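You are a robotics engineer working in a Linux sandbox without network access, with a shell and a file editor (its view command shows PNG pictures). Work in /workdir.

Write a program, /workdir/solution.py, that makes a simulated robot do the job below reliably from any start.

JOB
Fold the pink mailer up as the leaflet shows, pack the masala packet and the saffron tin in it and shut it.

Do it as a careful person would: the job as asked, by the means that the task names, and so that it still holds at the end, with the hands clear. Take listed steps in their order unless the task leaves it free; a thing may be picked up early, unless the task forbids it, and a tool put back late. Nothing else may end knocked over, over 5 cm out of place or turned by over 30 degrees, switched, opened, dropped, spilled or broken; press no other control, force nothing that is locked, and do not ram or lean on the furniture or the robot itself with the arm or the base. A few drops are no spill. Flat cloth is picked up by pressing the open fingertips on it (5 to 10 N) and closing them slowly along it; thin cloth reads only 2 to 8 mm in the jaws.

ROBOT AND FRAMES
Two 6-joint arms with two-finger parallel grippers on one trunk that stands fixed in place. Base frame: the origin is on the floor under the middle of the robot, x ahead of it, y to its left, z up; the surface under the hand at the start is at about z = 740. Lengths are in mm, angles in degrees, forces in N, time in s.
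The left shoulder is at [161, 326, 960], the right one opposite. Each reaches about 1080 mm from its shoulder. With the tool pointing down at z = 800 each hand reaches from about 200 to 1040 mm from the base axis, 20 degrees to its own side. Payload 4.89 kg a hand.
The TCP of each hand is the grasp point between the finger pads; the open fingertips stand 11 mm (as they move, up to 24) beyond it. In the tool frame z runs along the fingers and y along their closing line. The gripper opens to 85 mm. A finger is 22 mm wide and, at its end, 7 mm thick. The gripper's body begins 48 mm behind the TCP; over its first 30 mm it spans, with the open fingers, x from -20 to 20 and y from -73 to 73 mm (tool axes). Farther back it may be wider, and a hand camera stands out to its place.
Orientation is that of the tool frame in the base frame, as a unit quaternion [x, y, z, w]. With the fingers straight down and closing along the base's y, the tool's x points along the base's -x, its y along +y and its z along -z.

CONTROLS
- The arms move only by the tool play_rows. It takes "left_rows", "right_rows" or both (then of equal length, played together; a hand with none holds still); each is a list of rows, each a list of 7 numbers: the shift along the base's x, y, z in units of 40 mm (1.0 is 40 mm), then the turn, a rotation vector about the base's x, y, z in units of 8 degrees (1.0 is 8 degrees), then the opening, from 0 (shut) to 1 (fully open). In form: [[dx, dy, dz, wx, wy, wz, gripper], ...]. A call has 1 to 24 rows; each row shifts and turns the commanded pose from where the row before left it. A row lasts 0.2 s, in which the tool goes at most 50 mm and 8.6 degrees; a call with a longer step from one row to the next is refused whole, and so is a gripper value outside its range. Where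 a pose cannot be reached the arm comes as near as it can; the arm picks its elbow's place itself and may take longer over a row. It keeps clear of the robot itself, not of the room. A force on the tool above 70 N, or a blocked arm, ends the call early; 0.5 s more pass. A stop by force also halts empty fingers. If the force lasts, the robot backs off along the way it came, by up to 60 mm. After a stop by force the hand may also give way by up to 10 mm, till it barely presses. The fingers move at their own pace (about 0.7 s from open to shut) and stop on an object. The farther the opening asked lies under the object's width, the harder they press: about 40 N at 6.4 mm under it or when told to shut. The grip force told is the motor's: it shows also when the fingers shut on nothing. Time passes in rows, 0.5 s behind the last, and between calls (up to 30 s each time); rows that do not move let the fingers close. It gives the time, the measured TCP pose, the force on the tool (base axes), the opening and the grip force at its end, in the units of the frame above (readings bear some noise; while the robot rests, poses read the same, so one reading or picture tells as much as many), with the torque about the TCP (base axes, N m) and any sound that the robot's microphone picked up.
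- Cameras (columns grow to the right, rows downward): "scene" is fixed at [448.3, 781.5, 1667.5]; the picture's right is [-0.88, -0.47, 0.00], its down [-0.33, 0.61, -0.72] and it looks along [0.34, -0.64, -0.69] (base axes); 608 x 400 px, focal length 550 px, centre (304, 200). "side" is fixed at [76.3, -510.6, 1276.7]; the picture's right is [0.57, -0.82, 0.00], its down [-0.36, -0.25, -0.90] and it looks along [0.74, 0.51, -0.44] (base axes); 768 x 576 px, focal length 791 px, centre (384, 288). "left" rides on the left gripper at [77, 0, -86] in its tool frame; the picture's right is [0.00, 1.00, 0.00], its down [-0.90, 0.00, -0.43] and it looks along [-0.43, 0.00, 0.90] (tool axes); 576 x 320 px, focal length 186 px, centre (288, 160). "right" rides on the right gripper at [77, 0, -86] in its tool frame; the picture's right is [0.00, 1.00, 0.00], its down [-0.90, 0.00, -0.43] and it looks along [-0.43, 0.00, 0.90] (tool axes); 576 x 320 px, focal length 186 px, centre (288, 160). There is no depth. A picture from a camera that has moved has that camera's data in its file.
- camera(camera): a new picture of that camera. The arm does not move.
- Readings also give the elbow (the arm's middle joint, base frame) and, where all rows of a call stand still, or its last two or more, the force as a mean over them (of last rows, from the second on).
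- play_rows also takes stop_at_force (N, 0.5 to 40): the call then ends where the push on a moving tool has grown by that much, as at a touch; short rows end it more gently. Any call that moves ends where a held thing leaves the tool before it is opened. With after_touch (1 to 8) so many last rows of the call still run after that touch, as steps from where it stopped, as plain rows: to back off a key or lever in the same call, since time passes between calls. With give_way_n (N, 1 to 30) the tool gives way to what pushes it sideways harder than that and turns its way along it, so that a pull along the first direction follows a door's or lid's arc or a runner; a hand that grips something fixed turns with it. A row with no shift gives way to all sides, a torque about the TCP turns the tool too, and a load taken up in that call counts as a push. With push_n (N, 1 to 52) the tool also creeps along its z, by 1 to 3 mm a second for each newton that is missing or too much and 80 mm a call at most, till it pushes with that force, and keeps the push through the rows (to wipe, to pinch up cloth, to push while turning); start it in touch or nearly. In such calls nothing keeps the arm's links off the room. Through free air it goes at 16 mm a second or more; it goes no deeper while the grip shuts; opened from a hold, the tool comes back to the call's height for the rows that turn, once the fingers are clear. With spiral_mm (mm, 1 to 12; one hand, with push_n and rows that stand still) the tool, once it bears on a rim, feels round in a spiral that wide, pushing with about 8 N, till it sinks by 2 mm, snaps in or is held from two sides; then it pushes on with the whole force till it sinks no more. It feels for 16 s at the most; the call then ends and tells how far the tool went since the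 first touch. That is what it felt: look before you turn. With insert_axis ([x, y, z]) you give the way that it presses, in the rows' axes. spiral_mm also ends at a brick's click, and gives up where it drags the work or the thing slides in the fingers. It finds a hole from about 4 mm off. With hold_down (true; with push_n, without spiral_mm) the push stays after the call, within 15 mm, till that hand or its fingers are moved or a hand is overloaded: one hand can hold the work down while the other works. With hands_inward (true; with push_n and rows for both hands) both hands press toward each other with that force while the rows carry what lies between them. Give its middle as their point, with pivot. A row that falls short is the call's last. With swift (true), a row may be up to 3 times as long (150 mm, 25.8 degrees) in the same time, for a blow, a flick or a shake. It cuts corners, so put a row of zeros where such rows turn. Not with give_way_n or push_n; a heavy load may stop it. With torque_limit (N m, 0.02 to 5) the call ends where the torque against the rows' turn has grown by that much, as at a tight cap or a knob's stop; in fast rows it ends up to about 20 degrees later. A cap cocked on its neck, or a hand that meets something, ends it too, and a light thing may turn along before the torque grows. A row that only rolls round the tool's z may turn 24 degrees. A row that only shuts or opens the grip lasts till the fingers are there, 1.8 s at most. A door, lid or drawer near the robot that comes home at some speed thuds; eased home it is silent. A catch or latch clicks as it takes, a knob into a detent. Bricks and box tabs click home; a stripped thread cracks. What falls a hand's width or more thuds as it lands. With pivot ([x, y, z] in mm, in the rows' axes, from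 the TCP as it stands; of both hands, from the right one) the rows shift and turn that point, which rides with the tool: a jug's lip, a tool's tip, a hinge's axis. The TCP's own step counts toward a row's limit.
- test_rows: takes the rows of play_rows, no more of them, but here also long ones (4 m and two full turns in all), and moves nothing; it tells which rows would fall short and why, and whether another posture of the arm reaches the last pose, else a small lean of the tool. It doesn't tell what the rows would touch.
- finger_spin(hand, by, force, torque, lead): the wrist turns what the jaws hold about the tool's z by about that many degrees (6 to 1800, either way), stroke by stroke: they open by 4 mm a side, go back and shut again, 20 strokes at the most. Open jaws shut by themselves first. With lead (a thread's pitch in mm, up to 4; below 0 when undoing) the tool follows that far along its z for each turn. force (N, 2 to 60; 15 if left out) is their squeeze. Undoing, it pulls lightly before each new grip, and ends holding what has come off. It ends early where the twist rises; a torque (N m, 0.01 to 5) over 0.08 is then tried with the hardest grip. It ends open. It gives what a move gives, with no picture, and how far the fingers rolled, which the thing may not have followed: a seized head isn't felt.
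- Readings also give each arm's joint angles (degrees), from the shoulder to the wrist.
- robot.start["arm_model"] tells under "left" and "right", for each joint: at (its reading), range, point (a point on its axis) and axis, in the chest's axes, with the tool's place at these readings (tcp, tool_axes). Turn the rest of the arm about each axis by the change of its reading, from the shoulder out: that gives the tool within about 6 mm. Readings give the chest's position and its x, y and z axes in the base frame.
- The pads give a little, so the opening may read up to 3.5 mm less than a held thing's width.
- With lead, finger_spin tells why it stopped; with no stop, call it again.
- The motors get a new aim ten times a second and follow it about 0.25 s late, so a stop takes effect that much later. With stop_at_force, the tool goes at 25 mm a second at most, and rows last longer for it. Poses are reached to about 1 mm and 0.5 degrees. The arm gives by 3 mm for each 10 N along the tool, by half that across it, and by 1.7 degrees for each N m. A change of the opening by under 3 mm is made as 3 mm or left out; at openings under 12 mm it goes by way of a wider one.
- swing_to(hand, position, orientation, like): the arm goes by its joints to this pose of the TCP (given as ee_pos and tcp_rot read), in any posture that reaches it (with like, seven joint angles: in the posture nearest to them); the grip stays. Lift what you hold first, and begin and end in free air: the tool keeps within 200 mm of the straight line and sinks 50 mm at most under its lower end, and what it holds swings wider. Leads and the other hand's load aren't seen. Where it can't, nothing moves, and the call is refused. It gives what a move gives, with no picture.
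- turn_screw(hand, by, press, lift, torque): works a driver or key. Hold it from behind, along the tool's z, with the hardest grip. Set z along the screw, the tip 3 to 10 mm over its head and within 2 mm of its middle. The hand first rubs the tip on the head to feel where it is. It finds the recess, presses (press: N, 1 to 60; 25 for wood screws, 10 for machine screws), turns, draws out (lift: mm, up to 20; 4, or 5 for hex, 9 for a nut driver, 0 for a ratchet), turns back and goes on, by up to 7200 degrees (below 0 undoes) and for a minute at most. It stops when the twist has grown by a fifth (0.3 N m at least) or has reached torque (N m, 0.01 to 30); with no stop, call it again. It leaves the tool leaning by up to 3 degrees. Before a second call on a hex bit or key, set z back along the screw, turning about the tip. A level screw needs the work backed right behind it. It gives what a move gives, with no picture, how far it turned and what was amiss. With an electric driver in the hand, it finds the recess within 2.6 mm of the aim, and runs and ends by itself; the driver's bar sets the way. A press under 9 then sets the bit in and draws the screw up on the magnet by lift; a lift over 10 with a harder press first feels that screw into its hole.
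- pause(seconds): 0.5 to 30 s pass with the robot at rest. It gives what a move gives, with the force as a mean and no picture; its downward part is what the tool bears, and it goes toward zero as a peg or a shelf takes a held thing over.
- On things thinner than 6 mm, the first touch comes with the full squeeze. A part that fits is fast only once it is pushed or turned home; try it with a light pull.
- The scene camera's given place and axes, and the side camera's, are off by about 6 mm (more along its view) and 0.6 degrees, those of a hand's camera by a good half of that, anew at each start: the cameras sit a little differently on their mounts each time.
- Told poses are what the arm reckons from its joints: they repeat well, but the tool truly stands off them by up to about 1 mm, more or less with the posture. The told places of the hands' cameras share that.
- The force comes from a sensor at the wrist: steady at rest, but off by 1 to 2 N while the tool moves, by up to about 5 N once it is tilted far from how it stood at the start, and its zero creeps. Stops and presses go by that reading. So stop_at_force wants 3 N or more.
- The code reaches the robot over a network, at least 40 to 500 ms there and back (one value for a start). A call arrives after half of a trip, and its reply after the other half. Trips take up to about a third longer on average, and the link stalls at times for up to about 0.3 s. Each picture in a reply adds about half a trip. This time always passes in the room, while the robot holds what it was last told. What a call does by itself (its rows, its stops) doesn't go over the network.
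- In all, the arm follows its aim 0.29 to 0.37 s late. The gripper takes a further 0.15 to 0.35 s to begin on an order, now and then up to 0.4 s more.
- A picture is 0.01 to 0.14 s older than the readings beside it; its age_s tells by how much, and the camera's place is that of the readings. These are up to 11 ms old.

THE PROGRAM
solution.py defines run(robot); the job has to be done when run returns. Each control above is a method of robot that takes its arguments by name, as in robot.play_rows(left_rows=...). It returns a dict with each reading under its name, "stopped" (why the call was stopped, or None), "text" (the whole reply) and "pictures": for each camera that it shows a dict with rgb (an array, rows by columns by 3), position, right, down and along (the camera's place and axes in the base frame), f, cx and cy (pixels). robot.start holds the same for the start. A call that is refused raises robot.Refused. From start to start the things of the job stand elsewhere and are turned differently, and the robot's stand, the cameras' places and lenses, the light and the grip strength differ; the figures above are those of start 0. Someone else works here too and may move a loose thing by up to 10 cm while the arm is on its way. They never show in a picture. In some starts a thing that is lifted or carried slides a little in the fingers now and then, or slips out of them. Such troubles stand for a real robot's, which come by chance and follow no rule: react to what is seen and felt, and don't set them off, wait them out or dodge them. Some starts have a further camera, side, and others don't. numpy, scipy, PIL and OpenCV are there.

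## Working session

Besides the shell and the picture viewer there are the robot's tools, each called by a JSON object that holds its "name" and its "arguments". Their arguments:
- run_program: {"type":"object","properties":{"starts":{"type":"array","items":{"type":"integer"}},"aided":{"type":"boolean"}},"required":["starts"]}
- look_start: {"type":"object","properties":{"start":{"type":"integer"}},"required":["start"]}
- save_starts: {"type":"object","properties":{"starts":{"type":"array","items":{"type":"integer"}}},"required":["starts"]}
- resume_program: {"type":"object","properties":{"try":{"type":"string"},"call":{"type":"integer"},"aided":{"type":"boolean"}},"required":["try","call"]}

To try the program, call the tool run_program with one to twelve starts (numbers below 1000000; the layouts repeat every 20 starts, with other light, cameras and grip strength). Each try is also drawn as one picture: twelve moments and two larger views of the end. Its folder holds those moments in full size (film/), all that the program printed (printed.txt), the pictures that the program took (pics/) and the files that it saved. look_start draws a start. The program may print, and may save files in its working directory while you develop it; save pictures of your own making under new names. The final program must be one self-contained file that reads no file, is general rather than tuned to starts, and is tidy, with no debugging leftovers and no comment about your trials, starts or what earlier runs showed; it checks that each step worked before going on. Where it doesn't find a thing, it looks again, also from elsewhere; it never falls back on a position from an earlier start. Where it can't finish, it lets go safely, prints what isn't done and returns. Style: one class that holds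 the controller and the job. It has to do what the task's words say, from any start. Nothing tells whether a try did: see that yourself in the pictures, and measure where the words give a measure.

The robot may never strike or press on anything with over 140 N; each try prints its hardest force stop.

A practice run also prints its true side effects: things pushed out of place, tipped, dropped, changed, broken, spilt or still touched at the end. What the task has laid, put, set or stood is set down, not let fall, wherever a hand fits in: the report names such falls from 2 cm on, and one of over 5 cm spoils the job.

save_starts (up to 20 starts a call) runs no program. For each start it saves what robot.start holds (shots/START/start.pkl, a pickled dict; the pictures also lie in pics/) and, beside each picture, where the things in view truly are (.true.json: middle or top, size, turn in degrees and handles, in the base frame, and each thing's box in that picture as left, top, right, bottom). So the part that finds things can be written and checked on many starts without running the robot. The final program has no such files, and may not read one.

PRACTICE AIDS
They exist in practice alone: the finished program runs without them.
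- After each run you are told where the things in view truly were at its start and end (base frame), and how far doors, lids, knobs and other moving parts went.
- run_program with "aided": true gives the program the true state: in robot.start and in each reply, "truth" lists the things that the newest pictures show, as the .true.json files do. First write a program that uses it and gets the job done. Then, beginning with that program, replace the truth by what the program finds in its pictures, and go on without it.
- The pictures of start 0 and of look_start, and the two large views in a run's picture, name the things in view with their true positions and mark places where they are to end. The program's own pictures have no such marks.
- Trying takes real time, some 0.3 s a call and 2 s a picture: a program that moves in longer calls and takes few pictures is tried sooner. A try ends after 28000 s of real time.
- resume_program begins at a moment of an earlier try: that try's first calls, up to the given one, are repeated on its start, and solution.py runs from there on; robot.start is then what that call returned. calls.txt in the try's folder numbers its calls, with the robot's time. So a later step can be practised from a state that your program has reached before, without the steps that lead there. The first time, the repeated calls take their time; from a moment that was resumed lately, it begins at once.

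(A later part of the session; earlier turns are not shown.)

```bash
cd /workdir && sed -n 1,520p job.py
```

```text
"""Fold the pink mailer, pack the masala packet and the saffron tin in it, and shut it.

Mailer points are (u, v, z): u along the box to the robot's right, v toward the lid, z above the table.
The blank is laid with its front wall and the front of its side flaps over the table's edge, where a finger gets under them.
"""
import re
from contextlib import suppress

import cv2
import numpy as np
from numpy.linalg import norm
from scipy.spatial.transform import Rotation as Rot

HAND = {-1: "left", 1: "right"}
HANDS = tuple(HAND.values())
PACKET, TIN = "masala packet", "saffron tin"
TABLE = 740.0
CARD = 3.0
ITEM_HEIGHT = 19.0
GRIP_HEIGHT = 4.5
SQUEEZE = 43.0
DOWN, FRONT = (0, 0, -1), (0, -1, 0)
MIDDLE = np.array([0.0, 70.0, 0.0])
TRUNK_ROOM = 642.0
INSET = 70.0
OVERSHOOT = 1.3
WRIST_REACH = 885.0
ASTRIDE = 46.0
SET_DOWN = {TIN: (15, 20), PACKET: (-19, 3)}
PACKED = {TIN: (42, 20), PACKET: (-19, 3)}
MOUNT_ERROR = {"left": (3, 3, 4, 0.3, 0.3, 0.3), "right": (3, 3, 4, 0.3, 0.3, 0.3),
               "scene": (5, 5, 8, 0.5, 0.5, 0.5), "side": (5, 5, 8, 0.5, 0.5, 0.5)}
TUCKED = {"lid": 68, "tuck": 104, "left wing": 89, "right wing": 89}
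DRAG_SPOTS = {"front": [(50, -86)], "wall": [(191, -30), (191, 30)],
              "back": [(15, -25), (15, 25), (120, -30), (120, 30), (50, 86), (45, 145), (45, 195), (40, 252), (102, 178)]}


class Stuck(Exception):
    """A move ended early, or the fingers did not feel what they should."""


class Unfinished(Exception):
    """A step did not work in any of its tries."""


def sin(a):
    return np.sin(np.radians(a))


def cos(a):
    return np.cos(np.radians(a))


def unit(v):
    return np.asarray(v, float) / norm(v)


def about_z(a):
    return Rot.from_euler("z", a, degrees=True)


def turn_matrix(axis, angle):
    return cv2.Rodrigues(np.multiply(axis, np.radians(angle), dtype=float))[0]


def wrap(a, period=360):
    return (a + period / 2) % period - period / 2


def ramp(x, low, high):
    return np.clip((x - low) / (high - low), 0, 1)


def reach(opening):
    """How far the fingertips stand beyond the TCP."""
    return np.sqrt(57.5 ** 2 - (opening / 2 - 5.7) ** 2) - 33.0


def tool_pose(point, along=DOWN, camera=(-1, 0, 0), opening=0.0, toward=None, finger=None):
    """(TCP, rotation, opening) with the fingertips at a point: their middle, or one finger's, or the corner that lies toward a direction."""
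    z = unit(along)
    x = unit(camera - z * np.dot(camera, z))
    axes = np.column_stack([x, np.cross(z, x), z])
    tip, half = np.array([0.0, 0.0, reach(opening)]), 7.5
    if finger is not None:
        tip[1], half = np.sign(axes[:, 1] @ finger) * (opening / 2 + 3.75), 3.75
    if toward is not None:
        tip[:2] += np.clip(8 * unit(toward) @ axes[:, :2], -1, 1) * (11, half)
    return point - axes @ tip, Rot.from_matrix(axes), opening


def over(pose, height):
    return pose[0] + (0, 0, height), pose[1], pose[2]


def pressing(pose, force):
    """The pose to aim at, so that the yielding arm presses down at this one."""
    z = pose[1].apply((0, 0, 1))
    return pose[0] + force * (np.array([0, 0, -0.42]) - 0.15 * z * z[2]), pose[1], pose[2]


# ---- shapes

def die_cut():
    """The blank's panels: name -> (parent, a point of the crease, its axis, outline)."""
    def mirrored(half):
        return half + [(-u, v) for u, v in half[::-1]]

    def strip(near, far, near_half, far_half):
        return [(near, -near_half), (far, -far_half), (far, far_half), (near, near_half)]

    panels = {"base": (None, (0, 0), (1, 0), mirrored([(88, -54), (88, 54)])),
              "front": ("base", (0, -54), (-1, 0), mirrored([(85, -118), (85, -54)])),
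              "back": ("base", (0, 54), (1, 0), mirrored([(85, 54), (85, 119)])),
              "lid": ("back", (0, 119), (1, 0), mirrored([(77, 119), (77, 223.6)])),
              "tuck": ("lid", (0, 223.6), (1, 0), mirrored([(72.5, 223.6), (72.5, 262.5), (66.3, 275.3), (53, 281.5)]))}
    ear = [(85, 56.5), (134.3, 56.5), (134.3, 100.5), (108, 115.5), (85, 116.5)]
    wing = [(77, 121), (90, 123.4), (104, 131.5), (119.5, 147.3), (132.5, 167), (132.5, 196.5), (77, 217.3)]
    for side, hand in HAND.items():
        for name, parent, outline in (("front ear", "front", [(u, -v) for u, v in ear]), ("back ear", "back", ear),
                                      ("wall", "base", strip(88, 153.2, 55.5, 55.5)),
                                      ("rim", hand + " wall", strip(153.2, 160.1, 51, 51)),
                                      ("lining", hand + " rim", strip(160.1, 223.6, 51, 48.5)), ("wing", "lid", wing)):
            panels[f"{hand} {name}"] = parent, (side * outline[0][0], 0), (0, -side), [(side * u, v) for u, v in outline]
    return panels


PANELS = die_cut()
FLAT = dict.fromkeys(list(PANELS)[1:], 0.0)


def mailer_shape(state):
    """Each panel's outline in the middle of the card, with its normal. A tipped blank rests on its back wall and lid."""
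    level = turn_matrix((0, 0, 1), state["yaw"])
    tipped = level @ turn_matrix((-1, 0, 0), state["back"] * state["tipped"])
    frames, parts = {None: (tipped, (state["x"], state["y"], TABLE + CARD / 2) + (level - tipped)[:, 1] * 54)}, []
    for name, (parent, point, axis, outline) in PANELS.items():
        R, t = frames[parent]
        fold = R @ turn_matrix((*axis, 0), state.get(name, 0.0))
        frames[name] = fold, t + (R - fold)[:, :2] @ point
        parts.append((outline @ fold[:, :2].T + frames[name][1], fold[:, 2]))
    return parts


def item_shape(outline):
    """An upright prism. Its halo makes up for colours that spread or shrink in a picture."""
    prism = np.array([(u, v, z) for u, v in outline for z in (-ITEM_HEIGHT / 2, ITEM_HEIGHT / 2)])
    outward = prism / np.abs(prism).max(0) * (1, 1, 0.5)
    prism += (0, 0, ITEM_HEIGHT / 2)
    return lambda s: [((prism + s["halo"] * outward) @ turn_matrix((0, 0, 1), s["yaw"]).T + (s["x"], s["y"], s["z"]), np.zeros(3))]


SHAPES = {"mailer": mailer_shape, PACKET: item_shape([(u, v) for u in (-44, 44) for v in (-25, 25)]),
          TIN: item_shape([(25 * cos(a), 25 * sin(a)) for a in range(0, 360, 15)])}


def well_placed(name, u, v, turn):
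    """Whether an item in the box leaves room for the wings and the tuck, and the tin for the packet too."""
    if name == TIN:
        return 37 < u < 48 and v > -15
    across, along = abs(sin(turn)), abs(cos(turn))
    return abs(u) + 44 * across + 25 * along < 72 and v - 44 * along - 25 * across > -47


# ---- vision

def filled(mask):
    """The convex hulls of a mask's patches."""
    hulls = np.zeros(mask.shape, np.uint8)
    closed = cv2.morphologyEx(mask.astype(np.uint8), cv2.MORPH_CLOSE, np.ones((3, 3)))
    for contour in cv2.findContours(closed, cv2.RETR_EXTERNAL, cv2.CHAIN_APPROX_SIMPLE)[0]:
        cv2.fillConvexPoly(hulls, cv2.convexHull(contour), 1)
    return hulls.astype(np.float32)


def segment(rgb):
    """For each thing: where it shows, and where the picture can tell. Colours are judged against the table's wood."""
    log = np.log(cv2.GaussianBlur(rgb.astype(np.float32), (0, 0), 0.6) + 6)
    tone = np.dstack([log[..., 0] - log[..., 1], log[..., 2] - log[..., 1], log[..., 0]])
    wooden = ((tone > (0.03, -0.7, 4.2)) & (tone < (0.45, -0.27, 9))).all(2)
    wood = np.median(tone[wooden], axis=0) if wooden.mean() > 0.02 else (0.17, -0.38, 5.1)
    red, blue, light = np.moveaxis(tone - wood, 2, 0).astype(np.float32)
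    rosy, grey = (0.867 * red + 0.5 * blue) / 0.3, (0.867 * blue - 0.5 * red) / 0.38
    lit = ramp(light, -1.2, -0.9)
    tin = cv2.dilate(filled((rosy > 0.7) & (grey > 1.25)), np.ones((3, 3)))
    packet = filled(((rosy > 0.9) & (grey < -0.6)) | (blue < -0.3))
    rest = 1 - cv2.dilate(np.maximum(tin, packet), np.ones((3, 3)))
    pink = ramp(rosy, 0.2, 0.9) * ramp(grey, -0.4, -0.1) * ramp(light, -1.4, -1.1) * rest
    backdrop = ramp(rosy, 0.9, 0.2) * ramp(grey, 0.85, 0.7) * lit * rest
    plain = ramp(rosy, 0.5, 0.3) * lit * rest
    known = np.maximum(1 - rest, np.maximum(pink, backdrop))
    return {"mailer": (pink, pink + backdrop), PACKET: (packet, known), TIN: (tin, known),
            "table": (ramp(grey, 0.45, 0.1) * plain, plain)}


def make_view(camera, picture, reply):
    """A picture ready for fitting. The finger pads take on the colours round them, so nothing is known where they show."""
    view = {"camera": camera, "position": np.array(picture["position"], float), "f": picture["f"],
            "axes": np.array([picture[k] for k in ("right", "down", "along")], float).T, "centre": np.array([picture["cx"], picture["cy"]])}
    clear = np.ones(picture["rgb"].shape[:2], np.float32)
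    for hand in HANDS:
        opening = reply[hand + "_gripper_width"]
        for side in (-1, 1):
            pad = [(x, side * (opening / 2 + y), reach(opening) + z) for x in (-14, 14) for y in (-3, 12) for z in (-50, 3)]
            pad = Rot.from_quat(reply[hand + "_tcp_rot"]).apply(pad) + reply[hand + "_ee_pos"]
            if ((pad - view["position"]) @ view["axes"][:, 2]).min() > 15:
                cv2.fillConvexPoly(clear, cv2.convexHull(project(view, np.zeros(6), pad).astype(np.int32)), 0)
    view["seen"] = {thing: (shown * clear, known * clear) for thing, (shown, known) in segment(picture["rgb"]).items()}
    return view


def project(view, mount, points):
    """Pixels of base points, for a camera that is shifted and turned on its mount by so much."""
    p = ((points - view["position"]) @ view["axes"] - mount[:3]) @ cv2.Rodrigues(np.radians(mount[3:]))[0]
    return view["centre"] + view["f"] * p[..., :2] / np.maximum(p[..., 2:], 15)


def plan_view(thing, views, mounts, height, xs, ys):
    """On a level plane: how many views show a thing there, and how many can tell."""
    plane = np.dstack([*np.meshgrid(xs, ys, indexing="ij"), np.full((len(xs), len(ys)), height)])
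    total = np.zeros((2, len(xs), len(ys)), np.float32)
    for view in views:
        pixels = (project(view, mounts[view["camera"]], plane) - 0.5).astype(np.float32)
        total += [cv2.remap(m, pixels, None, cv2.INTER_LINEAR) for m in view["seen"][thing]]
    return total


def windows(thing, views, mounts, state, grain, margin):
    """The parts of the views round a thing, with pixels of about that grain."""
    points, found = np.vstack([p for p, _ in SHAPES[thing](state)]), []
    for view in views:
        per_mm = view["f"] / norm(points.mean(0) - view["position"])
        pixels, size = project(view, mounts[view["camera"]], points), view["seen"][thing][0].shape[::-1]
        low = np.clip(pixels.min(0) - margin * per_mm, 0, size).astype(int)
        high = np.clip(pixels.max(0) + margin * per_mm, 0, size).astype(int)
        cells = ((high - low) / max(1.0, grain * per_mm)).astype(int)
        if cells.min() > 3:
            shown, known = (cv2.resize(m[low[1]:high[1], low[0]:high[0]], tuple(cells), interpolation=cv2.INTER_AREA)
                            for m in view["seen"][thing])
            found.append({**view, "low": low, "zoom": cells / (high - low), "shown": shown, "known": known})
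    return found


def corners(window, mount, parts):
    """Where the corners of the parts' near faces lie in a window."""
    faces = np.vstack([p + n * CARD / 2 * np.sign((window["position"] - p[0]) @ n) for p, n in parts])
    return (project(window, mount, faces) - window["low"]) * window["zoom"] - 0.5


def silhouette(window, pixels, parts):
    """The parts drawn into a window, and the pairs of corners that bound each of them."""
    rows, columns = window["shown"].shape
    canvas, sides, first = np.zeros((4 * rows, 4 * columns), np.uint8), [], 0
    for points, _ in parts:
        hull = first + cv2.convexHull(pixels[first:first + len(points)].astype(np.float32), returnPoints=False).ravel()
        cv2.fillConvexPoly(canvas, (pixels[hull] * 64 + 24).round().astype(np.int32), 255, shift=4)
        sides += zip(hull, np.roll(hull, -1))
        first += len(points)
    return cv2.resize(canvas, (columns, rows), interpolation=cv2.INTER_AREA) / np.float32(255), np.array(sides)


def agreement(thing, cut, mounts, state):
    """Overlap of a thing's silhouettes with what the windows show, from 0 to 1."""
    parts, both, either = SHAPES[thing](state), 0.0, 10.0
    for window in cut:
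        drawn = silhouette(window, corners(window, mounts[window["camera"]], parts), parts)[0] * window["known"]
        both, either = both + np.minimum(drawn, window["shown"]).sum(), either + np.maximum(drawn, window["shown"]).sum()
    return both / either


def match(views, mounts, mailer):
    return agreement("mailer", windows("mailer", views, mounts, mailer, 3, 15), mounts, mailer)


def outline_errors(window, pixels, moves, parts):
    """Along a silhouette: how far it sticks out of what the window shows, how each move changes that, and how sure it is."""
    drawn, sides = silhouette(window, pixels, parts)
    span = pixels[sides[:, 1]] - pixels[sides[:, 0]]
    length = norm(span, axis=1) + 1e-9
    count = np.ceil(np.minimum(length, 600) / 2).astype(int)
    side = np.repeat(np.arange(len(sides)), count)
    share = np.concatenate([(np.arange(n) + 0.5) / n for n in count])[:, None]
    points, moves = (p[..., sides[side, 0], :] * (1 - share) + p[..., sides[side, 1], :] * share for p in (pixels, moves))
    outward = (span[:, ::-1] * (1, -1) / length[:, None])[side]
    across = (points[:, None] + np.arange(-2.5, 3)[:, None] * outward[:, None]).astype(np.float32)
    drawn, shown, known = (cv2.remap(m, across, None, cv2.INTER_LINEAR) for m in (drawn, window["shown"], window["known"]))
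    sure = (drawn[:, 4] < 0.2) * ramp(known[:, 1:5].mean(1), 0.4, 1.0) * (length / count)[side]
    return (drawn * known - shown).sum(1), (moves * outward).sum(2), sure


def fit(thing, views, mounts, guess, spread, grains=(8, 4, 2, 1), loose=()):
    """Fit a thing's silhouettes to the views. spread tells how far each value may be off; the loose cameras' mounts are fitted too."""
    sigma = np.concatenate([list(spread.values()), *(MOUNT_ERROR[c] for c in loose)])
    prior = np.concatenate([[guess[name] for name in spread], np.zeros(6 * len(loose))])
    x = np.concatenate([prior[:len(spread)], *(mounts[c] for c in loose)])

    def unpack(values):
        return {**guess, **dict(zip(spread, values))}, {**mounts, **dict(zip(loose, values[len(spread):].reshape(-1, 6)))}

    for grain in grains:
        cut = windows(thing, views, unpack(x)[1], unpack(x)[0], grain, 15 + 5 * grain)
        for _ in range(8):
            trials = [(SHAPES[thing](state), cameras) for state, cameras in map(unpack, [x, *(x + 0.01 * np.eye(len(x)))])]
            H, g = np.diag(sigma ** -2.0), (x - prior) / sigma ** 2
            for window in cut:
                pixels = np.array([corners(window, cameras[window["camera"]], parts) for parts, cameras in trials])
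                error, J, sure = outline_errors(window, pixels[0], (pixels[1:] - pixels[0]) / 0.01, trials[0][0])
                weighted = J * (0.2 * sure / (1 + error ** 2))
                H, g = H + weighted @ J.T, g + weighted @ error
            change = -np.linalg.solve(H, g)
            x = x + change
            if np.abs(change).max() < 0.1 * grain:
                break
    return unpack(x)


def search_blank(views, mounts):
    """The flat blank anywhere on the table, with the share of it that was seen."""
    xs, ys = np.arange(200, 1400, 6.0), np.arange(-800, 800, 6.0)
    shown, known = plan_view("mailer", views, mounts, TABLE + CARD, xs, ys)
    votes, found = (2 * shown - known) / np.maximum(known, 1), []
    for yaw in np.arange(-180.0, 180, 5):
        stencil = np.zeros((101, 101), np.float32)
        for outline, _ in mailer_shape({"x": 0, "y": 0, "yaw": yaw, "tipped": 0, **FLAT}):
            cv2.fillConvexPoly(stencil, (outline[:, 1::-1] / 6 + 50).round().astype(np.int32), 1)
        score = cv2.matchTemplate(votes, stencil, cv2.TM_CCORR) / stencil.sum()
        i, j = np.unravel_index(score.argmax(), score.shape)
        found.append(({"x": xs[i + 50], "y": ys[j + 50], "yaw": yaw, "tipped": 0, **FLAT}, score[i, j]))
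    return max(found, key=lambda f: f[1])


def search_mailer(views, mounts, expected, doubts):
    """The partly folded mailer near where it is expected, trying all angles for the creases in doubt."""
    cut = windows("mailer", views, mounts, expected, 6, 110)

    def best(state, options, margin):
        score, other = max(((agreement("mailer", cut, mounts, {**state, **o}), i) for i, o in enumerate(options)))
        return {**state, **options[other]} if score > agreement("mailer", cut, mounts, state) + margin else state

    def refined(state):
        spread = {"x": 10, "y": 10, "yaw": 6, **{c: 10 if c in doubts or state[c] > 10 and c in ("front", "back") else 3 for c in FLAT}}
        return fit("mailer", views, mounts, state, spread)[0]

    def reconsidered(state):
        for crease in doubts:
            poises = (0, 1) if crease == "back" and state["front"] < 30 else (state["tipped"],)
            state = best(state, [{crease: angle, "tipped": poise} for angle in range(0, 91, 10) for poise in poises], 0.006)
        return state

    shifts = [{"x": expected["x"] + dx, "y": expected["y"] + dy} for dx in range(-100, 101, 20) for dy in range(-100, 101, 20)]
    found = [refined(reconsidered(s)) for s in (expected, refined(best(expected, shifts, 0.03)))]
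    return max(found, key=lambda s: agreement("mailer", cut, mounts, s))


def search_item(name, views, mounts, floor=TABLE):
    """An item lying on that floor, or None."""
    xs, ys = np.arange(400, 1300, 4.0), np.arange(-800, 800, 4.0)
    shown, known = plan_view(name, views, mounts, floor + 12, xs, ys)
    score = cv2.blur(shown / (known + 0.3), (9, 9))
    i, j = np.unravel_index(score.argmax(), score.shape)
    guess = {"x": xs[i], "y": ys[j], "z": floor, "yaw": 0.0, "halo": 0.0}
    cut = windows(name, views, mounts, guess, 2, 40)
    guess = max(({**guess, "yaw": yaw} for yaw in range(0, 180, 15)), key=lambda s: agreement(name, cut, mounts, s))
    state = fit(name, views, mounts, guess, {"x": 10, "y": 10, "yaw": 20, "halo": 1.5}, (4, 2, 1))[0]
    return state if score[i, j] > 0.3 and agreement(name, cut, mounts, state) > 0.4 else None


def table_edge(views, mounts):
    """The x at which the table top begins."""
    xs = np.arange(400, 900, 1.0)
    shown, known = plan_view("table", views, mounts, TABLE, xs, np.arange(-400, 400, 4.0)).sum(2)
    rise = np.convolve(shown / (known + 1), np.repeat((1, -1), 30), "valid")
    return xs[rise.argmax()] + 29.5


class Job:
    def __init__(self, robot):
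        self.robot, self.reply = robot, robot.start
        self.aim = {}
        for hand in HANDS:
            self.sync(hand, min(85.0, self.opening(hand)))
        self.shoulder = {hand: np.array(robot.start["arm_model"][hand]["point"][0][:2]) for hand in HANDS}
        self.mounts = {camera: np.zeros(6) for camera in robot.start["pictures"]}
        self.fixed_cameras = [camera for camera in self.mounts if camera not in HANDS]
        self.views, self.mailer, self.edge = [], None, None
        self.expected = {}
        self.clicks = 0

    # ---- motion

    def opening(self, hand):
        return self.reply[hand + "_gripper_width"]

    def tips(self, hand):
        return self.reply[hand + "_ee_pos"] + Rot.from_quat(self.reply[hand + "_tcp_rot"]).apply((0, 0, reach(self.opening(hand))))

    def sync(self, hand, opening):
        self.aim[hand] = np.array(self.reply[hand + "_ee_pos"], float), Rot.from_quat(self.reply[hand + "_tcp_rot"]), opening

    def subdivide(self, goals, step):
        """Both hands' poses, row by row, on the way through these goals."""
        path, last = [], self.aim
        for goal in goals:
            goal = {**last, **goal}
            legs = {h: (goal[h][0] - last[h][0], (goal[h][1] * last[h][1].inv()).as_rotvec()) for h in HANDS}
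            n = int(np.ceil(max(max(norm(d) / step, np.degrees(norm(w)) / 8, 0.01) for d, w in legs.values())))
            path += [{h: (last[h][0] + d * k / n, Rot.from_rotvec(w * k / n) * last[h][1], goal[h][2]) for h, (d, w) in legs.items()}
                     for k in range(1, n + 1)]
            last = goal
        return path

    def move(self, ways, step=45.0, rest=0, carrying=False, **options):
        """Move the hands together through their poses. False if an awaited touch or a lost load ended the move."""
        ways = {h: w if isinstance(w, list) else [w] for h, w in ways.items()}
        goals = [{h: w[min(i, len(w) - 1)] for h, w in ways.items()} for i in range(max(map(len, ways.values())))]
        path, hands = self.subdivide(goals + goals[-1:] * rest, step), tuple(ways)
        while path:
            part = path[:24]
            rows = {h + "_rows": [[*((b[h][0] - a[h][0]) / 40).tolist(), *((b[h][1] * a[h][1].inv()).as_rotvec(degrees=True) / 8).tolist(),
                                   float(b[h][2] / 85)] for a, b in zip([self.aim] + part, part)] for h in hands}
            self.reply = self.robot.play_rows(**rows, **options)
            self.clicks += self.reply["text"].count("click")
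            why = self.reply["stopped"] or "".join(re.findall(r".*out of reach.*", self.reply["text"]))
            if not why:
                self.aim, path = dict(part[-1]), path[24:]
                continue
            row = re.search(r"row (\d+)", why)
            path = path[min(int(row.group(1)) if row else len(part), len(part)) - 1:]
            for hand in HANDS:
                self.sync(hand, path[0][hand][2])
            if "was asked" in why or carrying and "left the tool" in why:
                return False
            if "left the tool" not in why:
                raise Stuck(why)
            path, hands = self.subdivide(path, 45.0), HANDS
        return True

    def grip(self, hand, opening, rest=2):
        self.move({hand: (*self.aim[hand][:2], opening)}, rest=rest)

    def expect_between(self, hand, low, high, what):
        if not low < self.opening(hand) < high:
            raise Stuck(f"the {hand} hand does not hold {what}")

    def world(self, point):
        return (self.mailer["x"], self.mailer["y"], TABLE) + about_z(self.mailer["yaw"]).apply(point)

    def local(self, point):
        return about_z(-self.mailer["yaw"]).apply(point - self.world((0, 0, 0)))

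    def pose(self, point, along=DOWN, camera=FRONT, opening=0.0, **contact):
        """tool_pose in the mailer's axes."""
        p, R, _ = tool_pose(np.asarray(point, float), along, camera, opening, **contact)
        return self.world(p), about_z(self.mailer["yaw"]) * R, opening

    def shifted(self, pose, by):
        return pose[0] + about_z(self.mailer["yaw"]).apply(by), pose[1], pose[2]

    def pin(self, u, v, lean=0.0, pitch=0.0):
        """Shut fingertips on the card at (u, v), the hand leaning outward and toward the robot."""
        return self.pose((u, v, CARD), (-np.sign(u) * sin(lean), cos(lean) * sin(pitch), -cos(lean) * cos(pitch)), toward=DOWN)

    def hold(self, hand, spot, force=20.0, height=25):
        self.move({hand: over(spot, height)})
        self.move({hand: [over(spot, 3), pressing(spot, force)]}, step=10, rest=1)
        self.confirm()

    def lift(self, hand, height):
        self.move({hand: [over(self.aim[hand], 14), over(self.aim[hand], height)]})

    def vantage(self, hand, away=0.0):
        out = 1 if hand == "left" else -1
        heading = np.array([cos(30 + away / 4), -out * sin(30 + away / 4), 0])
        return tool_pose(np.array([self.edge - 50 + away, out * (160 + away), TABLE + 210 + away / 2]), sin(35) * heading + (0, 0, -cos(35)), -heading)

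    def back_off(self):
        """Set down what a hand carries, let go of the card, and lift the hands clear of it."""
        low = [hand for hand in HANDS if self.tips(hand)[2] < TABLE + 190]
        for hand in low:
            with suppress(Stuck):
                if self.has_item(hand):
                    self.move({hand: over(self.aim[hand], TABLE - self.tips(hand)[2])}, step=10, stop_at_force=4)
                if self.opening(hand) > 1.5:
                    self.grip(hand, np.clip(self.opening(hand) + 10, 55, 85))
        for hand in low:
            with suppress(Stuck):
                p, R, opening = self.aim[hand]
                self.move({hand: (p - R.apply((0, 0, 70)), R, opening)}, step=20)
            with suppress(Stuck):
                self.move({hand: over(self.aim[hand], max(0.0, TABLE + 200 - self.tips(hand)[2]))}, step=20)

    # ---- looking

    def snap(self, cameras):
        self.views = [make_view(camera, self.robot.camera(camera=camera)["pictures"][camera], self.reply) for camera in cameras]
        return self.views

    def view_of(self, camera):
        return [view for view in self.views if view["camera"] == camera]

    def survey(self):
        """Find the blank and the table's edge. Seen with the wrists turned three ways, the blank also calibrates the cameras."""
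        self.mounts = {camera: np.zeros(6) for camera in self.mounts}
        first = self.snap(self.mounts)
        blank, share = search_blank(first, self.mounts)
        for x, y in ([(blank["x"], blank["y"])] if share > 0.5 else []) + [(760, 0), (740, 180), (740, -180)]:
            overhead = []
            for outward, height in ((1, 250), (0, 250), (-1, 120)):
                self.move({hand: tool_pose(np.array([np.clip(x, 720, 770), np.clip(y, -120, 120) - 160 * side, TABLE + height]),
                                           camera=(abs(outward) - 1, -side * outward, 0)) for side, hand in HAND.items()}, rest=2)
                overhead += self.snap(HANDS)
            blank, share = search_blank(first + overhead, self.mounts)
            self.edge = table_edge(overhead[:2], self.mounts)
            self.move({hand: self.vantage(hand) for hand in HANDS}, rest=2)
            if share > 0.6:
                views = overhead + self.snap(self.mounts)
                self.mailer, self.mounts = fit("mailer", views, self.mounts, blank, {"x": 20, "y": 20, "yaw": 8}, loose=tuple(self.mounts))
                self.edge, self.views = table_edge(overhead[:2], self.mounts), views
                return min(match(views[i:i + 2], self.mounts, self.mailer) for i in range(0, 8, 2)) > 0.9
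        return False
```

```bash
cd /workdir && sed -n 520,850p job.py
```

```text
        return False

    def look(self, hands=HANDS):
        """Stand back and measure the mailer's place and creases, starting from the angles that the last moves should have left."""
        for away in (0, 60, 120):
            self.move({hand: self.vantage(hand, away) for hand in hands}, rest=2)
            views = self.snap([*hands, *self.fixed_cameras])
            guess = {**self.mailer, **self.expected}
            if max(guess[crease] for crease in FLAT) < 8:
                state = fit("mailer", views, self.mounts, search_blank(views, self.mounts)[0], {"x": 20, "y": 20, "yaw": 8})[0]
            else:
                state = search_mailer(views, self.mounts, guess, [c for c in self.expected if c in FLAT])
            if match(views, self.mounts, state) > 0.75:
                self.mailer, self.expected = state, {}
                return
        raise Unfinished("the mailer is not to be seen")

    def moved(self):
        """Whether new pictures, from where the hands are, show the mailer away from its known place."""
        views = self.snap(self.mounts)
        state = fit("mailer", views, self.mounts, self.mailer, {"x": 30, "y": 30, "yaw": 10}, (8, 4, 2))[0]
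        cut = windows("mailer", views, self.mounts, self.mailer, 4, 30)
        before, after = (agreement("mailer", cut, self.mounts, s) for s in (self.mailer, state))
        shift = np.hypot(state["x"] - self.mailer["x"], state["y"] - self.mailer["y"]) + 2 * abs(state["yaw"] - self.mailer["yaw"])
        return before < 0.6 or shift > 9 and after > before + 0.03

    def confirm(self):
        if self.moved():
            raise Stuck("the mailer has been moved")

    def approach(self, ways):
        self.move(ways, rest=2)
        self.confirm()

    def find_item(self, name):
        """Where an item lies on the table, from the last pictures or from new ones."""
        found = search_item(name, self.views, self.mounts)
        for away in (0, 120, 200):
            if found is None:
                self.move({hand: self.vantage(hand, away) for hand in HANDS}, rest=2)
                found = search_item(name, self.snap(self.mounts), self.mounts)
        if found is None:
            raise Unfinished(f"the {name} is not to be seen")
        return found

    # ---- carrying the items

    def jaws(self, point, yaw, opening, lean=(0, 0, 0)):
        """Jaws round an item whose underside has its middle at this point; they close across the direction yaw."""
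        heading = np.array([cos(yaw), sin(yaw), 0])
        return tool_pose(np.add(point, (0, 0, GRIP_HEIGHT + 25 * norm(lean))), sin(15) * heading + (0, 0, -cos(15)) + lean, -heading, opening)

    def grasp_pose(self, name, hand, item):
        """The pose and heading in which to take an item; the hand leans out as far as its arm's reach asks."""
        point = np.array([item["x"], item["y"], item["z"]])
        outward = unit([*(point[:2] - self.shoulder[hand]), 0])
        yaw = wrap(item["yaw"], 180) if name == PACKET else np.degrees(np.arctan2(outward[1], outward[0]))
        for lean in np.arange(0, 0.7, 0.05):
            pose = self.jaws(point, yaw, 80, lean * outward)
            if norm(pose[1].apply((0, 0, -238))[:2] + pose[0][:2] - self.shoulder[hand]) < WRIST_REACH:
                break
        return pose, yaw, lean

    def pick(self, name, hand, item):
        """Take an item, aiming by a last look from just above it. Gives its heading in the jaws, or None if it was missed."""
        for _ in range(4):
            pose, yaw, _ = self.grasp_pose(name, hand, item)
            self.approach({hand: over(pose, 55)})
            item = search_item(name, self.view_of(hand), self.mounts)
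            if item is None:
                return None
            seen, heading, _ = self.grasp_pose(name, hand, item)
            if norm(seen[0] - pose[0]) < 20 and abs(heading - yaw) < 15:
                break
        else:
            return None
        self.move({hand: over(seen, 22)})
        if not self.move({hand: seen}, step=5, stop_at_force=8):
            return None
        self.grip(hand, SQUEEZE, 3)
        return heading if self.has_item(hand) else None

    def has_item(self, hand):
        return self.aim[hand][2] == SQUEEZE and 45 < self.opening(hand) < 56

    def carry(self, hand, way):
        """Whether the item is still in the jaws at the end of this way."""
        return self.move({hand: way}, step=25, rest=2, carrying=True) and self.has_item(hand)

    def set_down(self, hand, pose, opening):
        """Lower the held item until it touches, and let go of it, unless it stops too high to be on the floor."""
        self.move({hand: over(pose, -4)}, step=10, stop_at_force=4)
        if self.has_item(hand) and self.aim[hand][0][2] > pose[0][2] + ITEM_HEIGHT:
            return False
        self.grip(hand, opening)
        self.move({hand: over(self.aim[hand], 30)})
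        return True

    def put_back(self, hand, way):
        """Take the item back along the way that it came."""
        if self.carry(hand, way[:0:-1]):
            self.set_down(hand, way[0], 70)

    def withdraw(self, hand):
        """From an item's place back toward the vantage, round the outside of the mailer."""
        if self.aim[hand][2] == SQUEEZE:
            self.grip(hand, min(85.0, self.opening(hand) + 10))
        self.move({hand: [over(self.aim[hand], TABLE + 150 - self.tips(hand)[2]), self.vantage(hand, 90)]})

    def free_spot(self, out, item, lane):
        """The bare place nearest to an item that lies beside the mailer's lane and in easy reach."""
        xs, ys = self.edge + np.arange(0, 400, 5.0), out * (lane + np.arange(-50, 300, 5.0))
        shown, _ = plan_view("table", self.views, self.mounts, TABLE, xs, ys)
        grid = np.dstack(np.meshgrid(xs, ys, indexing="ij"))
        bare = (shown > 0.5) | (norm(grid - (item["x"], item["y"]), axis=2) < 70)
        bare = cv2.erode(bare.astype(np.uint8), np.ones((25, 25)), borderValue=0) > 0
        usable = bare & (grid[..., 0] > self.edge + 90) & (norm(grid - self.shoulder[HAND[-out]], axis=2) < WRIST_REACH - 60)
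        if not usable.any():
            raise Unfinished("there is no room beside the mailer")
        return np.array([*min(grid[usable], key=lambda p: norm(p - (item["x"], item["y"]))), TABLE])

    def make_room(self, name):
        """Set an item aside if it lies where the blank or the hands will pass, or at the end of the arm's reach."""
        item = self.find_item(name)
        middle = self.world(MIDDLE)[1]
        out = 1 if item["y"] > middle else -1
        hand, lane = HAND[-out], 300 + max(0, out * middle)
        if out * item["y"] > lane and not self.grasp_pose(name, hand, item)[2]:
            return True
        spot = self.free_spot(out, item, lane + 15)
        self.move({hand: over(self.grasp_pose(name, hand, item)[0], 130)})
        heading = self.pick(name, hand, item)
        if heading is not None:
            turn = about_z(np.clip(heading, -30, 30) - heading)
            p, R, opening = self.aim[hand]
            goal = np.array([*(spot[:2] + turn.apply(p - self.tips(hand))[:2]), p[2]]), turn * R, opening
            taken = self.aim[hand]
            if self.carry(hand, [over(taken, 18), over(goal, 18)]) and not self.set_down(hand, goal, 70):
                self.put_back(hand, [taken, over(taken, 18), over(goal, 18)])
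        self.withdraw(hand)
        self.look()
        return False

    def peek(self, hand, name):
        """An item's place in the open box and its turn from lying front to back, or None."""
        self.approach({hand: self.pose((0, 28, 200), (0, sin(10), -cos(10)), opening=60)})
        item = search_item(name, self.view_of(hand), self.mounts, TABLE + CARD)
        if item is None:
            return None
        u, v, _ = self.local(np.array([item["x"], item["y"], TABLE]))
        return (u, v, wrap(item["yaw"] - self.mailer["yaw"] - 90, 180)) if abs(u) < 80 and abs(v) < 54 else None

    def box_jaws(self, u, v):
        return self.jaws(self.world((u, v, CARD)), self.mailer["yaw"] + 90, SQUEEZE, about_z(self.mailer["yaw"]).apply((u / 380, 0, 0)))

    def off_centre(self, name, hand):
        """How far toward the lid the held item's middle lies from the fingertips, by the last picture."""
        x, y, z = tips = self.tips(hand)
        guess = {"x": x, "y": y, "z": z - GRIP_HEIGHT, "yaw": self.mailer["yaw"] + 90, "halo": 0.0}
        item = fit(name, self.view_of(hand), self.mounts, guess, {"x": 8, "y": 3, "z": 8, "halo": 0.4}, (4, 2, 1))[0]
        return self.local(np.array([item["x"], item["y"], z]))[1] - self.local(tips)[1]

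    def bring(self, name):
        """Carry an item from the table into the box: low as far as the box's side, then over the wall."""
        item = self.find_item(name)
        side = -1 if item["y"] > self.mailer["y"] else 1
        hand, (u, v) = HAND[side], SET_DOWN[name]
        self.move({hand: [self.vantage(hand, 90), over(self.grasp_pose(name, hand, item)[0], 130)]})
        if self.pick(name, hand, item) is not None:
            beside = self.jaws(self.world((side * 220, -5, 0)), self.mailer["yaw"] + 90, SQUEEZE)
            way = [self.aim[hand], over(self.aim[hand], 18), over(beside, 18), over(beside, 90), over(self.box_jaws(u, -5), 87)]
            if self.carry(hand, way[1:]):
                moved, offset = self.moved(), self.off_centre(name, hand)
                place = self.box_jaws(u, v - offset)
                if moved or abs(offset) > 12 or self.carry(hand, [over(place, 82)]) and not self.set_down(hand, place, 57):
                    self.put_back(hand, way)
        self.withdraw(hand)

    def steady(self, side):
        """The hand of this side presses on its wall's rim."""
        rim = self.pose((side * 93.5, -5, 66.6), (-side * sin(20), 0, -cos(20)), camera=(side, 0, 0))
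        self.move({HAND[side]: [self.pose((side * 150, -80, 130), (-side, 1, -2), camera=(side, -1, 0)), self.shifted(rim, (side * 25, 0, 30))]})
        self.move({HAND[side]: [over(rim, 12), over(rim, 3), pressing(rim, 14)]}, step=10, rest=1)

    def drag(self, hand, start, goal):
        """Slide an item over the box's floor, the shut fingertips pressing on its top."""
        first, last = (self.pose((u, v, CARD + ITEM_HEIGHT), (u / 380, sin(15), -cos(15)), toward=DOWN) for u, v in (start, goal))
        self.move({hand: [over(first, 110), over(first, 20)]})
        self.move({hand: [over(first, 3), pressing(first, 8)]}, step=10, rest=1)
        self.move({hand: pressing(last, 8)}, step=6, rest=1)
        self.move({hand: [over(last, 10), over(last, 130)]})

    def pack(self, name, side):
        """Look into the box and do what is due. The open jaws fit only its middle, so the tin is set down there and slid aside."""
        self.fetch_box()
        lying = self.peek(HAND[side], name)
        packed = lying is not None and well_placed(name, *lying)
        if lying is None:
            self.look()
            self.bring(name)
        elif name == TIN and not packed:
            self.drag(HAND[side], lying[:2], PACKED[name])
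        elif not packed:
            self.steady(-side)
            self.drag(HAND[side], lying[:2], PACKED[name])
            self.lift(HAND[-side], 100)
        self.look()
        return packed

    # ---- laying the blank at the table's edge

    def stroke(self, middle, yaw):
        """Both hands' ways for a slide that brings the blank's middle and its yaw to these values, or None."""
        spots = np.array([(side * u, v, 0.0) for side, hand in HAND.items() for panel, points in DRAG_SPOTS.items() for u, v in points
                          if self.mailer.get(f"{hand} {panel}", self.mailer.get(panel, 0)) < 8])
        start = self.world(MIDDLE)
        middle, turn = start + (middle - start) * (OVERSHOOT + 3 / (1 + norm(middle - start))), OVERSHOOT * wrap(yaw - self.mailer["yaw"])
        shares = np.linspace(0, 1, int(abs(turn) / 5) + 2)
        tracks = np.array([start + k * (middle - start) + about_z(self.mailer["yaw"] + k * turn).apply(spots - MIDDLE) for k in shares])
        borne = (tracks[..., 0].min(0) > self.edge + 22) & (tracks[..., 0].max(0) < self.edge + 330)
        left, right = (borne & (norm(tracks[..., :2] - self.shoulder[hand], axis=2).max(0) < WRIST_REACH) for hand in HANDS)
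        gap = (tracks[:, :, None, 1] - tracks[:, None, :, 1]).min(0) * (left[:, None] & right[None])
        if gap.max() < 170:
            return None
        return {hand: [tool_pose(tracks[i, spot] + (0, 0, CARD), camera=about_z((k - 0.5) * turn).apply((-1, 0, 0))) for i, k in enumerate(shares)]
                for hand, spot in zip(HANDS, np.unravel_index(gap.argmax(), gap.shape))}

    def slide(self, ways):
        self.approach({h: [over(w[0], 130), over(w[0], 30)] for h, w in ways.items()})
        self.move({h: [over(w[0], 3), pressing(w[0], 12)] for h, w in ways.items()}, step=20, rest=1)
        self.move({h: [pressing(p, 12) for p in w[1:]] for h, w in ways.items()}, step=14, rest=1)
        self.move({h: [over(w[-1], 8), over(w[-1], 130)] for h, w in ways.items()})

    def place(self, slack=1.0, nearest=TRUNK_ROOM):
        """Slide the blank, stroke by stroke, until it lies square with its base just inside the table's edge, but no nearer than this x."""
        x = self.edge + np.clip(nearest - self.edge, 20, 75)
        for _ in range(12):
            turn, middle = wrap(-90 - self.mailer["yaw"]), self.world(MIDDLE)
            if abs(self.mailer["x"] - x) + 3.5 * abs(turn) < 7 * slack and abs(self.mailer["y"]) < 25 * slack:
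                return True
            centre = np.array([self.edge + 140, 0, TABLE])
            options = [(np.array([x + MIDDLE[1], 0, TABLE]), turn)] if abs(turn) < 50 else []
            options += [(centre, np.clip(turn, -most, most)) for most in (90, 70, 50, 30) if middle[0] < self.edge + 175]
            ways = next(filter(None, (self.stroke(goal, self.mailer["yaw"] + by) for goal, by in options + [(centre, 0)])), None)
            if ways is None:
                return False
            self.slide(ways)
            self.look()
        return False

    # ---- front and back wall

    def front_push(self, hinge_v, radius, angle, pitch=55.0):
        """The shut fingertips under the card that stands out toward the robot from this hinge."""
        out, normal = np.array([0, -cos(angle), sin(angle)]), np.array([0, sin(angle), cos(angle)])
        return self.pose((32, hinge_v, CARD / 2) + radius * out - CARD / 2 * normal, (0, sin(pitch), -cos(pitch)), toward=normal)

    def raise_back(self):
        """Hold the back wall down and tilt the base up against it: the crease then keeps the lid off the table."""
        self.place(1.5)
        way = [self.front_push(54, 158, a) for a in (-10, *range(0, 51, 5))]
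        wait, spot = self.shifted(way[0], (0, -30, 0)), self.pin(-30, 84, 10)
        self.approach({"left": over(spot, 80), "right": over(wait, 90)})
        self.hold("left", spot)
        self.expected = {"back": 18, "tipped": 1}
        self.move({"right": [wait, way[0]]})
        self.move({"right": way[1:]}, step=15)
        self.move({"right": way[-3:0:-2] + [wait, over(wait, 140)]})
        self.lift("left", 110)
        self.look()
        return self.mailer["back"] > 12

    def rod(self, angle, u=48):
        """The right hand's shut fingers, from the side, under the far end of the lid."""
        out, normal = np.array([0, cos(angle), sin(angle)]), np.array([0, -sin(angle), cos(angle)])
        return self.pose((u, 54, CARD / 2) + 202 * out - 10 * normal, (-cos(30), 0, -sin(30)), camera=(0, 0, 1))

    def fold_back(self):
        ready, spot = self.rod(8, u=150), self.pin(-25, -1, 0, 66)
        self.approach({"left": over(self.pin(-25, 0, 0, 40), 100), "right": over(ready, 150)})
        self.hold("left", spot, height=45)
        self.expected = {"back": 68, "tipped": 0}
        self.move({"right": [ready, self.rod(8)]})
        self.move({"right": [self.rod(a) for a in range(15, 141, 5)]}, step=30)
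        self.move({"right": [self.rod(a) for a in range(130, 59, -10)] + [self.rod(60, u=190)]})
        self.move({"left": [over(spot, 8), self.shifted(spot, (0, -20, 25)), self.shifted(spot, (0, -20, 80))]})
        self.look()
        return self.mailer["back"] > 50

    def fold_front(self):
        self.place(1.7)
        under, spot = self.front_push(-54, 50, -30), self.pin(-42, 12, 22, 10)
        wait = self.shifted(under, (0, -32, 0))
        self.approach({"left": over(spot, 110), "right": over(wait, 110)})
        self.hold("left", spot, 24)
        self.expected = {"front": 66}
        self.move({"right": [wait, under]})
        way = [self.front_push(-54, 48, a, np.interp(a, (60, 130), (55, 35))) for a in range(-20, 141, 10)]
        self.move({"right": way}, step=12)
        self.move({"right": way[-2:7:-2] + [over(wait, 60), over(wait, 140)]})
        self.lift("left", 110)
        self.look()
        return self.mailer["front"] > 50

    # ---- ears and side walls

    def hold_base(self, side, ready):
        """The other hand holds the base down, while the hand of this side waits at the ready pose."""
        spot = self.pin(-side * 28, 4, 8, 8)
        self.approach({HAND[-side]: over(spot, 90), HAND[side]: ready})
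        self.hold(HAND[-side], spot, 22)

    def ear_push(self, side, end, angle):
        up, inward = np.array([0, end * cos(68), sin(68)]), np.array([0, -end * sin(68), cos(68)])
        across = np.array([side, 0, 0])
        out, normal = across * cos(angle) + inward * sin(angle), inward * cos(angle) - across * sin(angle)
        point = (side * 85, end * 54, CARD / 2) + np.interp(angle, (0, 90), (26, 14)) * up + 39 * out - CARD / 2 * normal
        return self.pose(point, (-side * cos(35), 0, -sin(35)), toward=normal)

    def fold_ears(self, side):
        """Both ears of a side are bent far past square, so that they spring back to square."""
        hand = HAND[side]
        front, front_low, middle, back_low, clear = (self.pose((side * 165, v, z), (-side * cos(35), 0, -sin(35)))
                                                     for v, z in ((-95, 140), (-95, 22), (0, 30), (95, 22), (0, 110)))
        ears = [hand + " front ear", hand + " back ear"]
        self.hold_base(side, front)
        self.expected = {"front": 60, "back": 60, **dict.fromkeys(ears, 88)}
        self.move({hand: front_low})
        for end, after in ((-1, back_low), (1, clear)):
            self.move({hand: [self.ear_push(side, end, a) for a in (-25, *range(0, 161, 10))]}, step=12)
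            self.move({hand: [self.ear_push(side, end, a) for a in range(140, 39, -20)] + [middle, after]})
```

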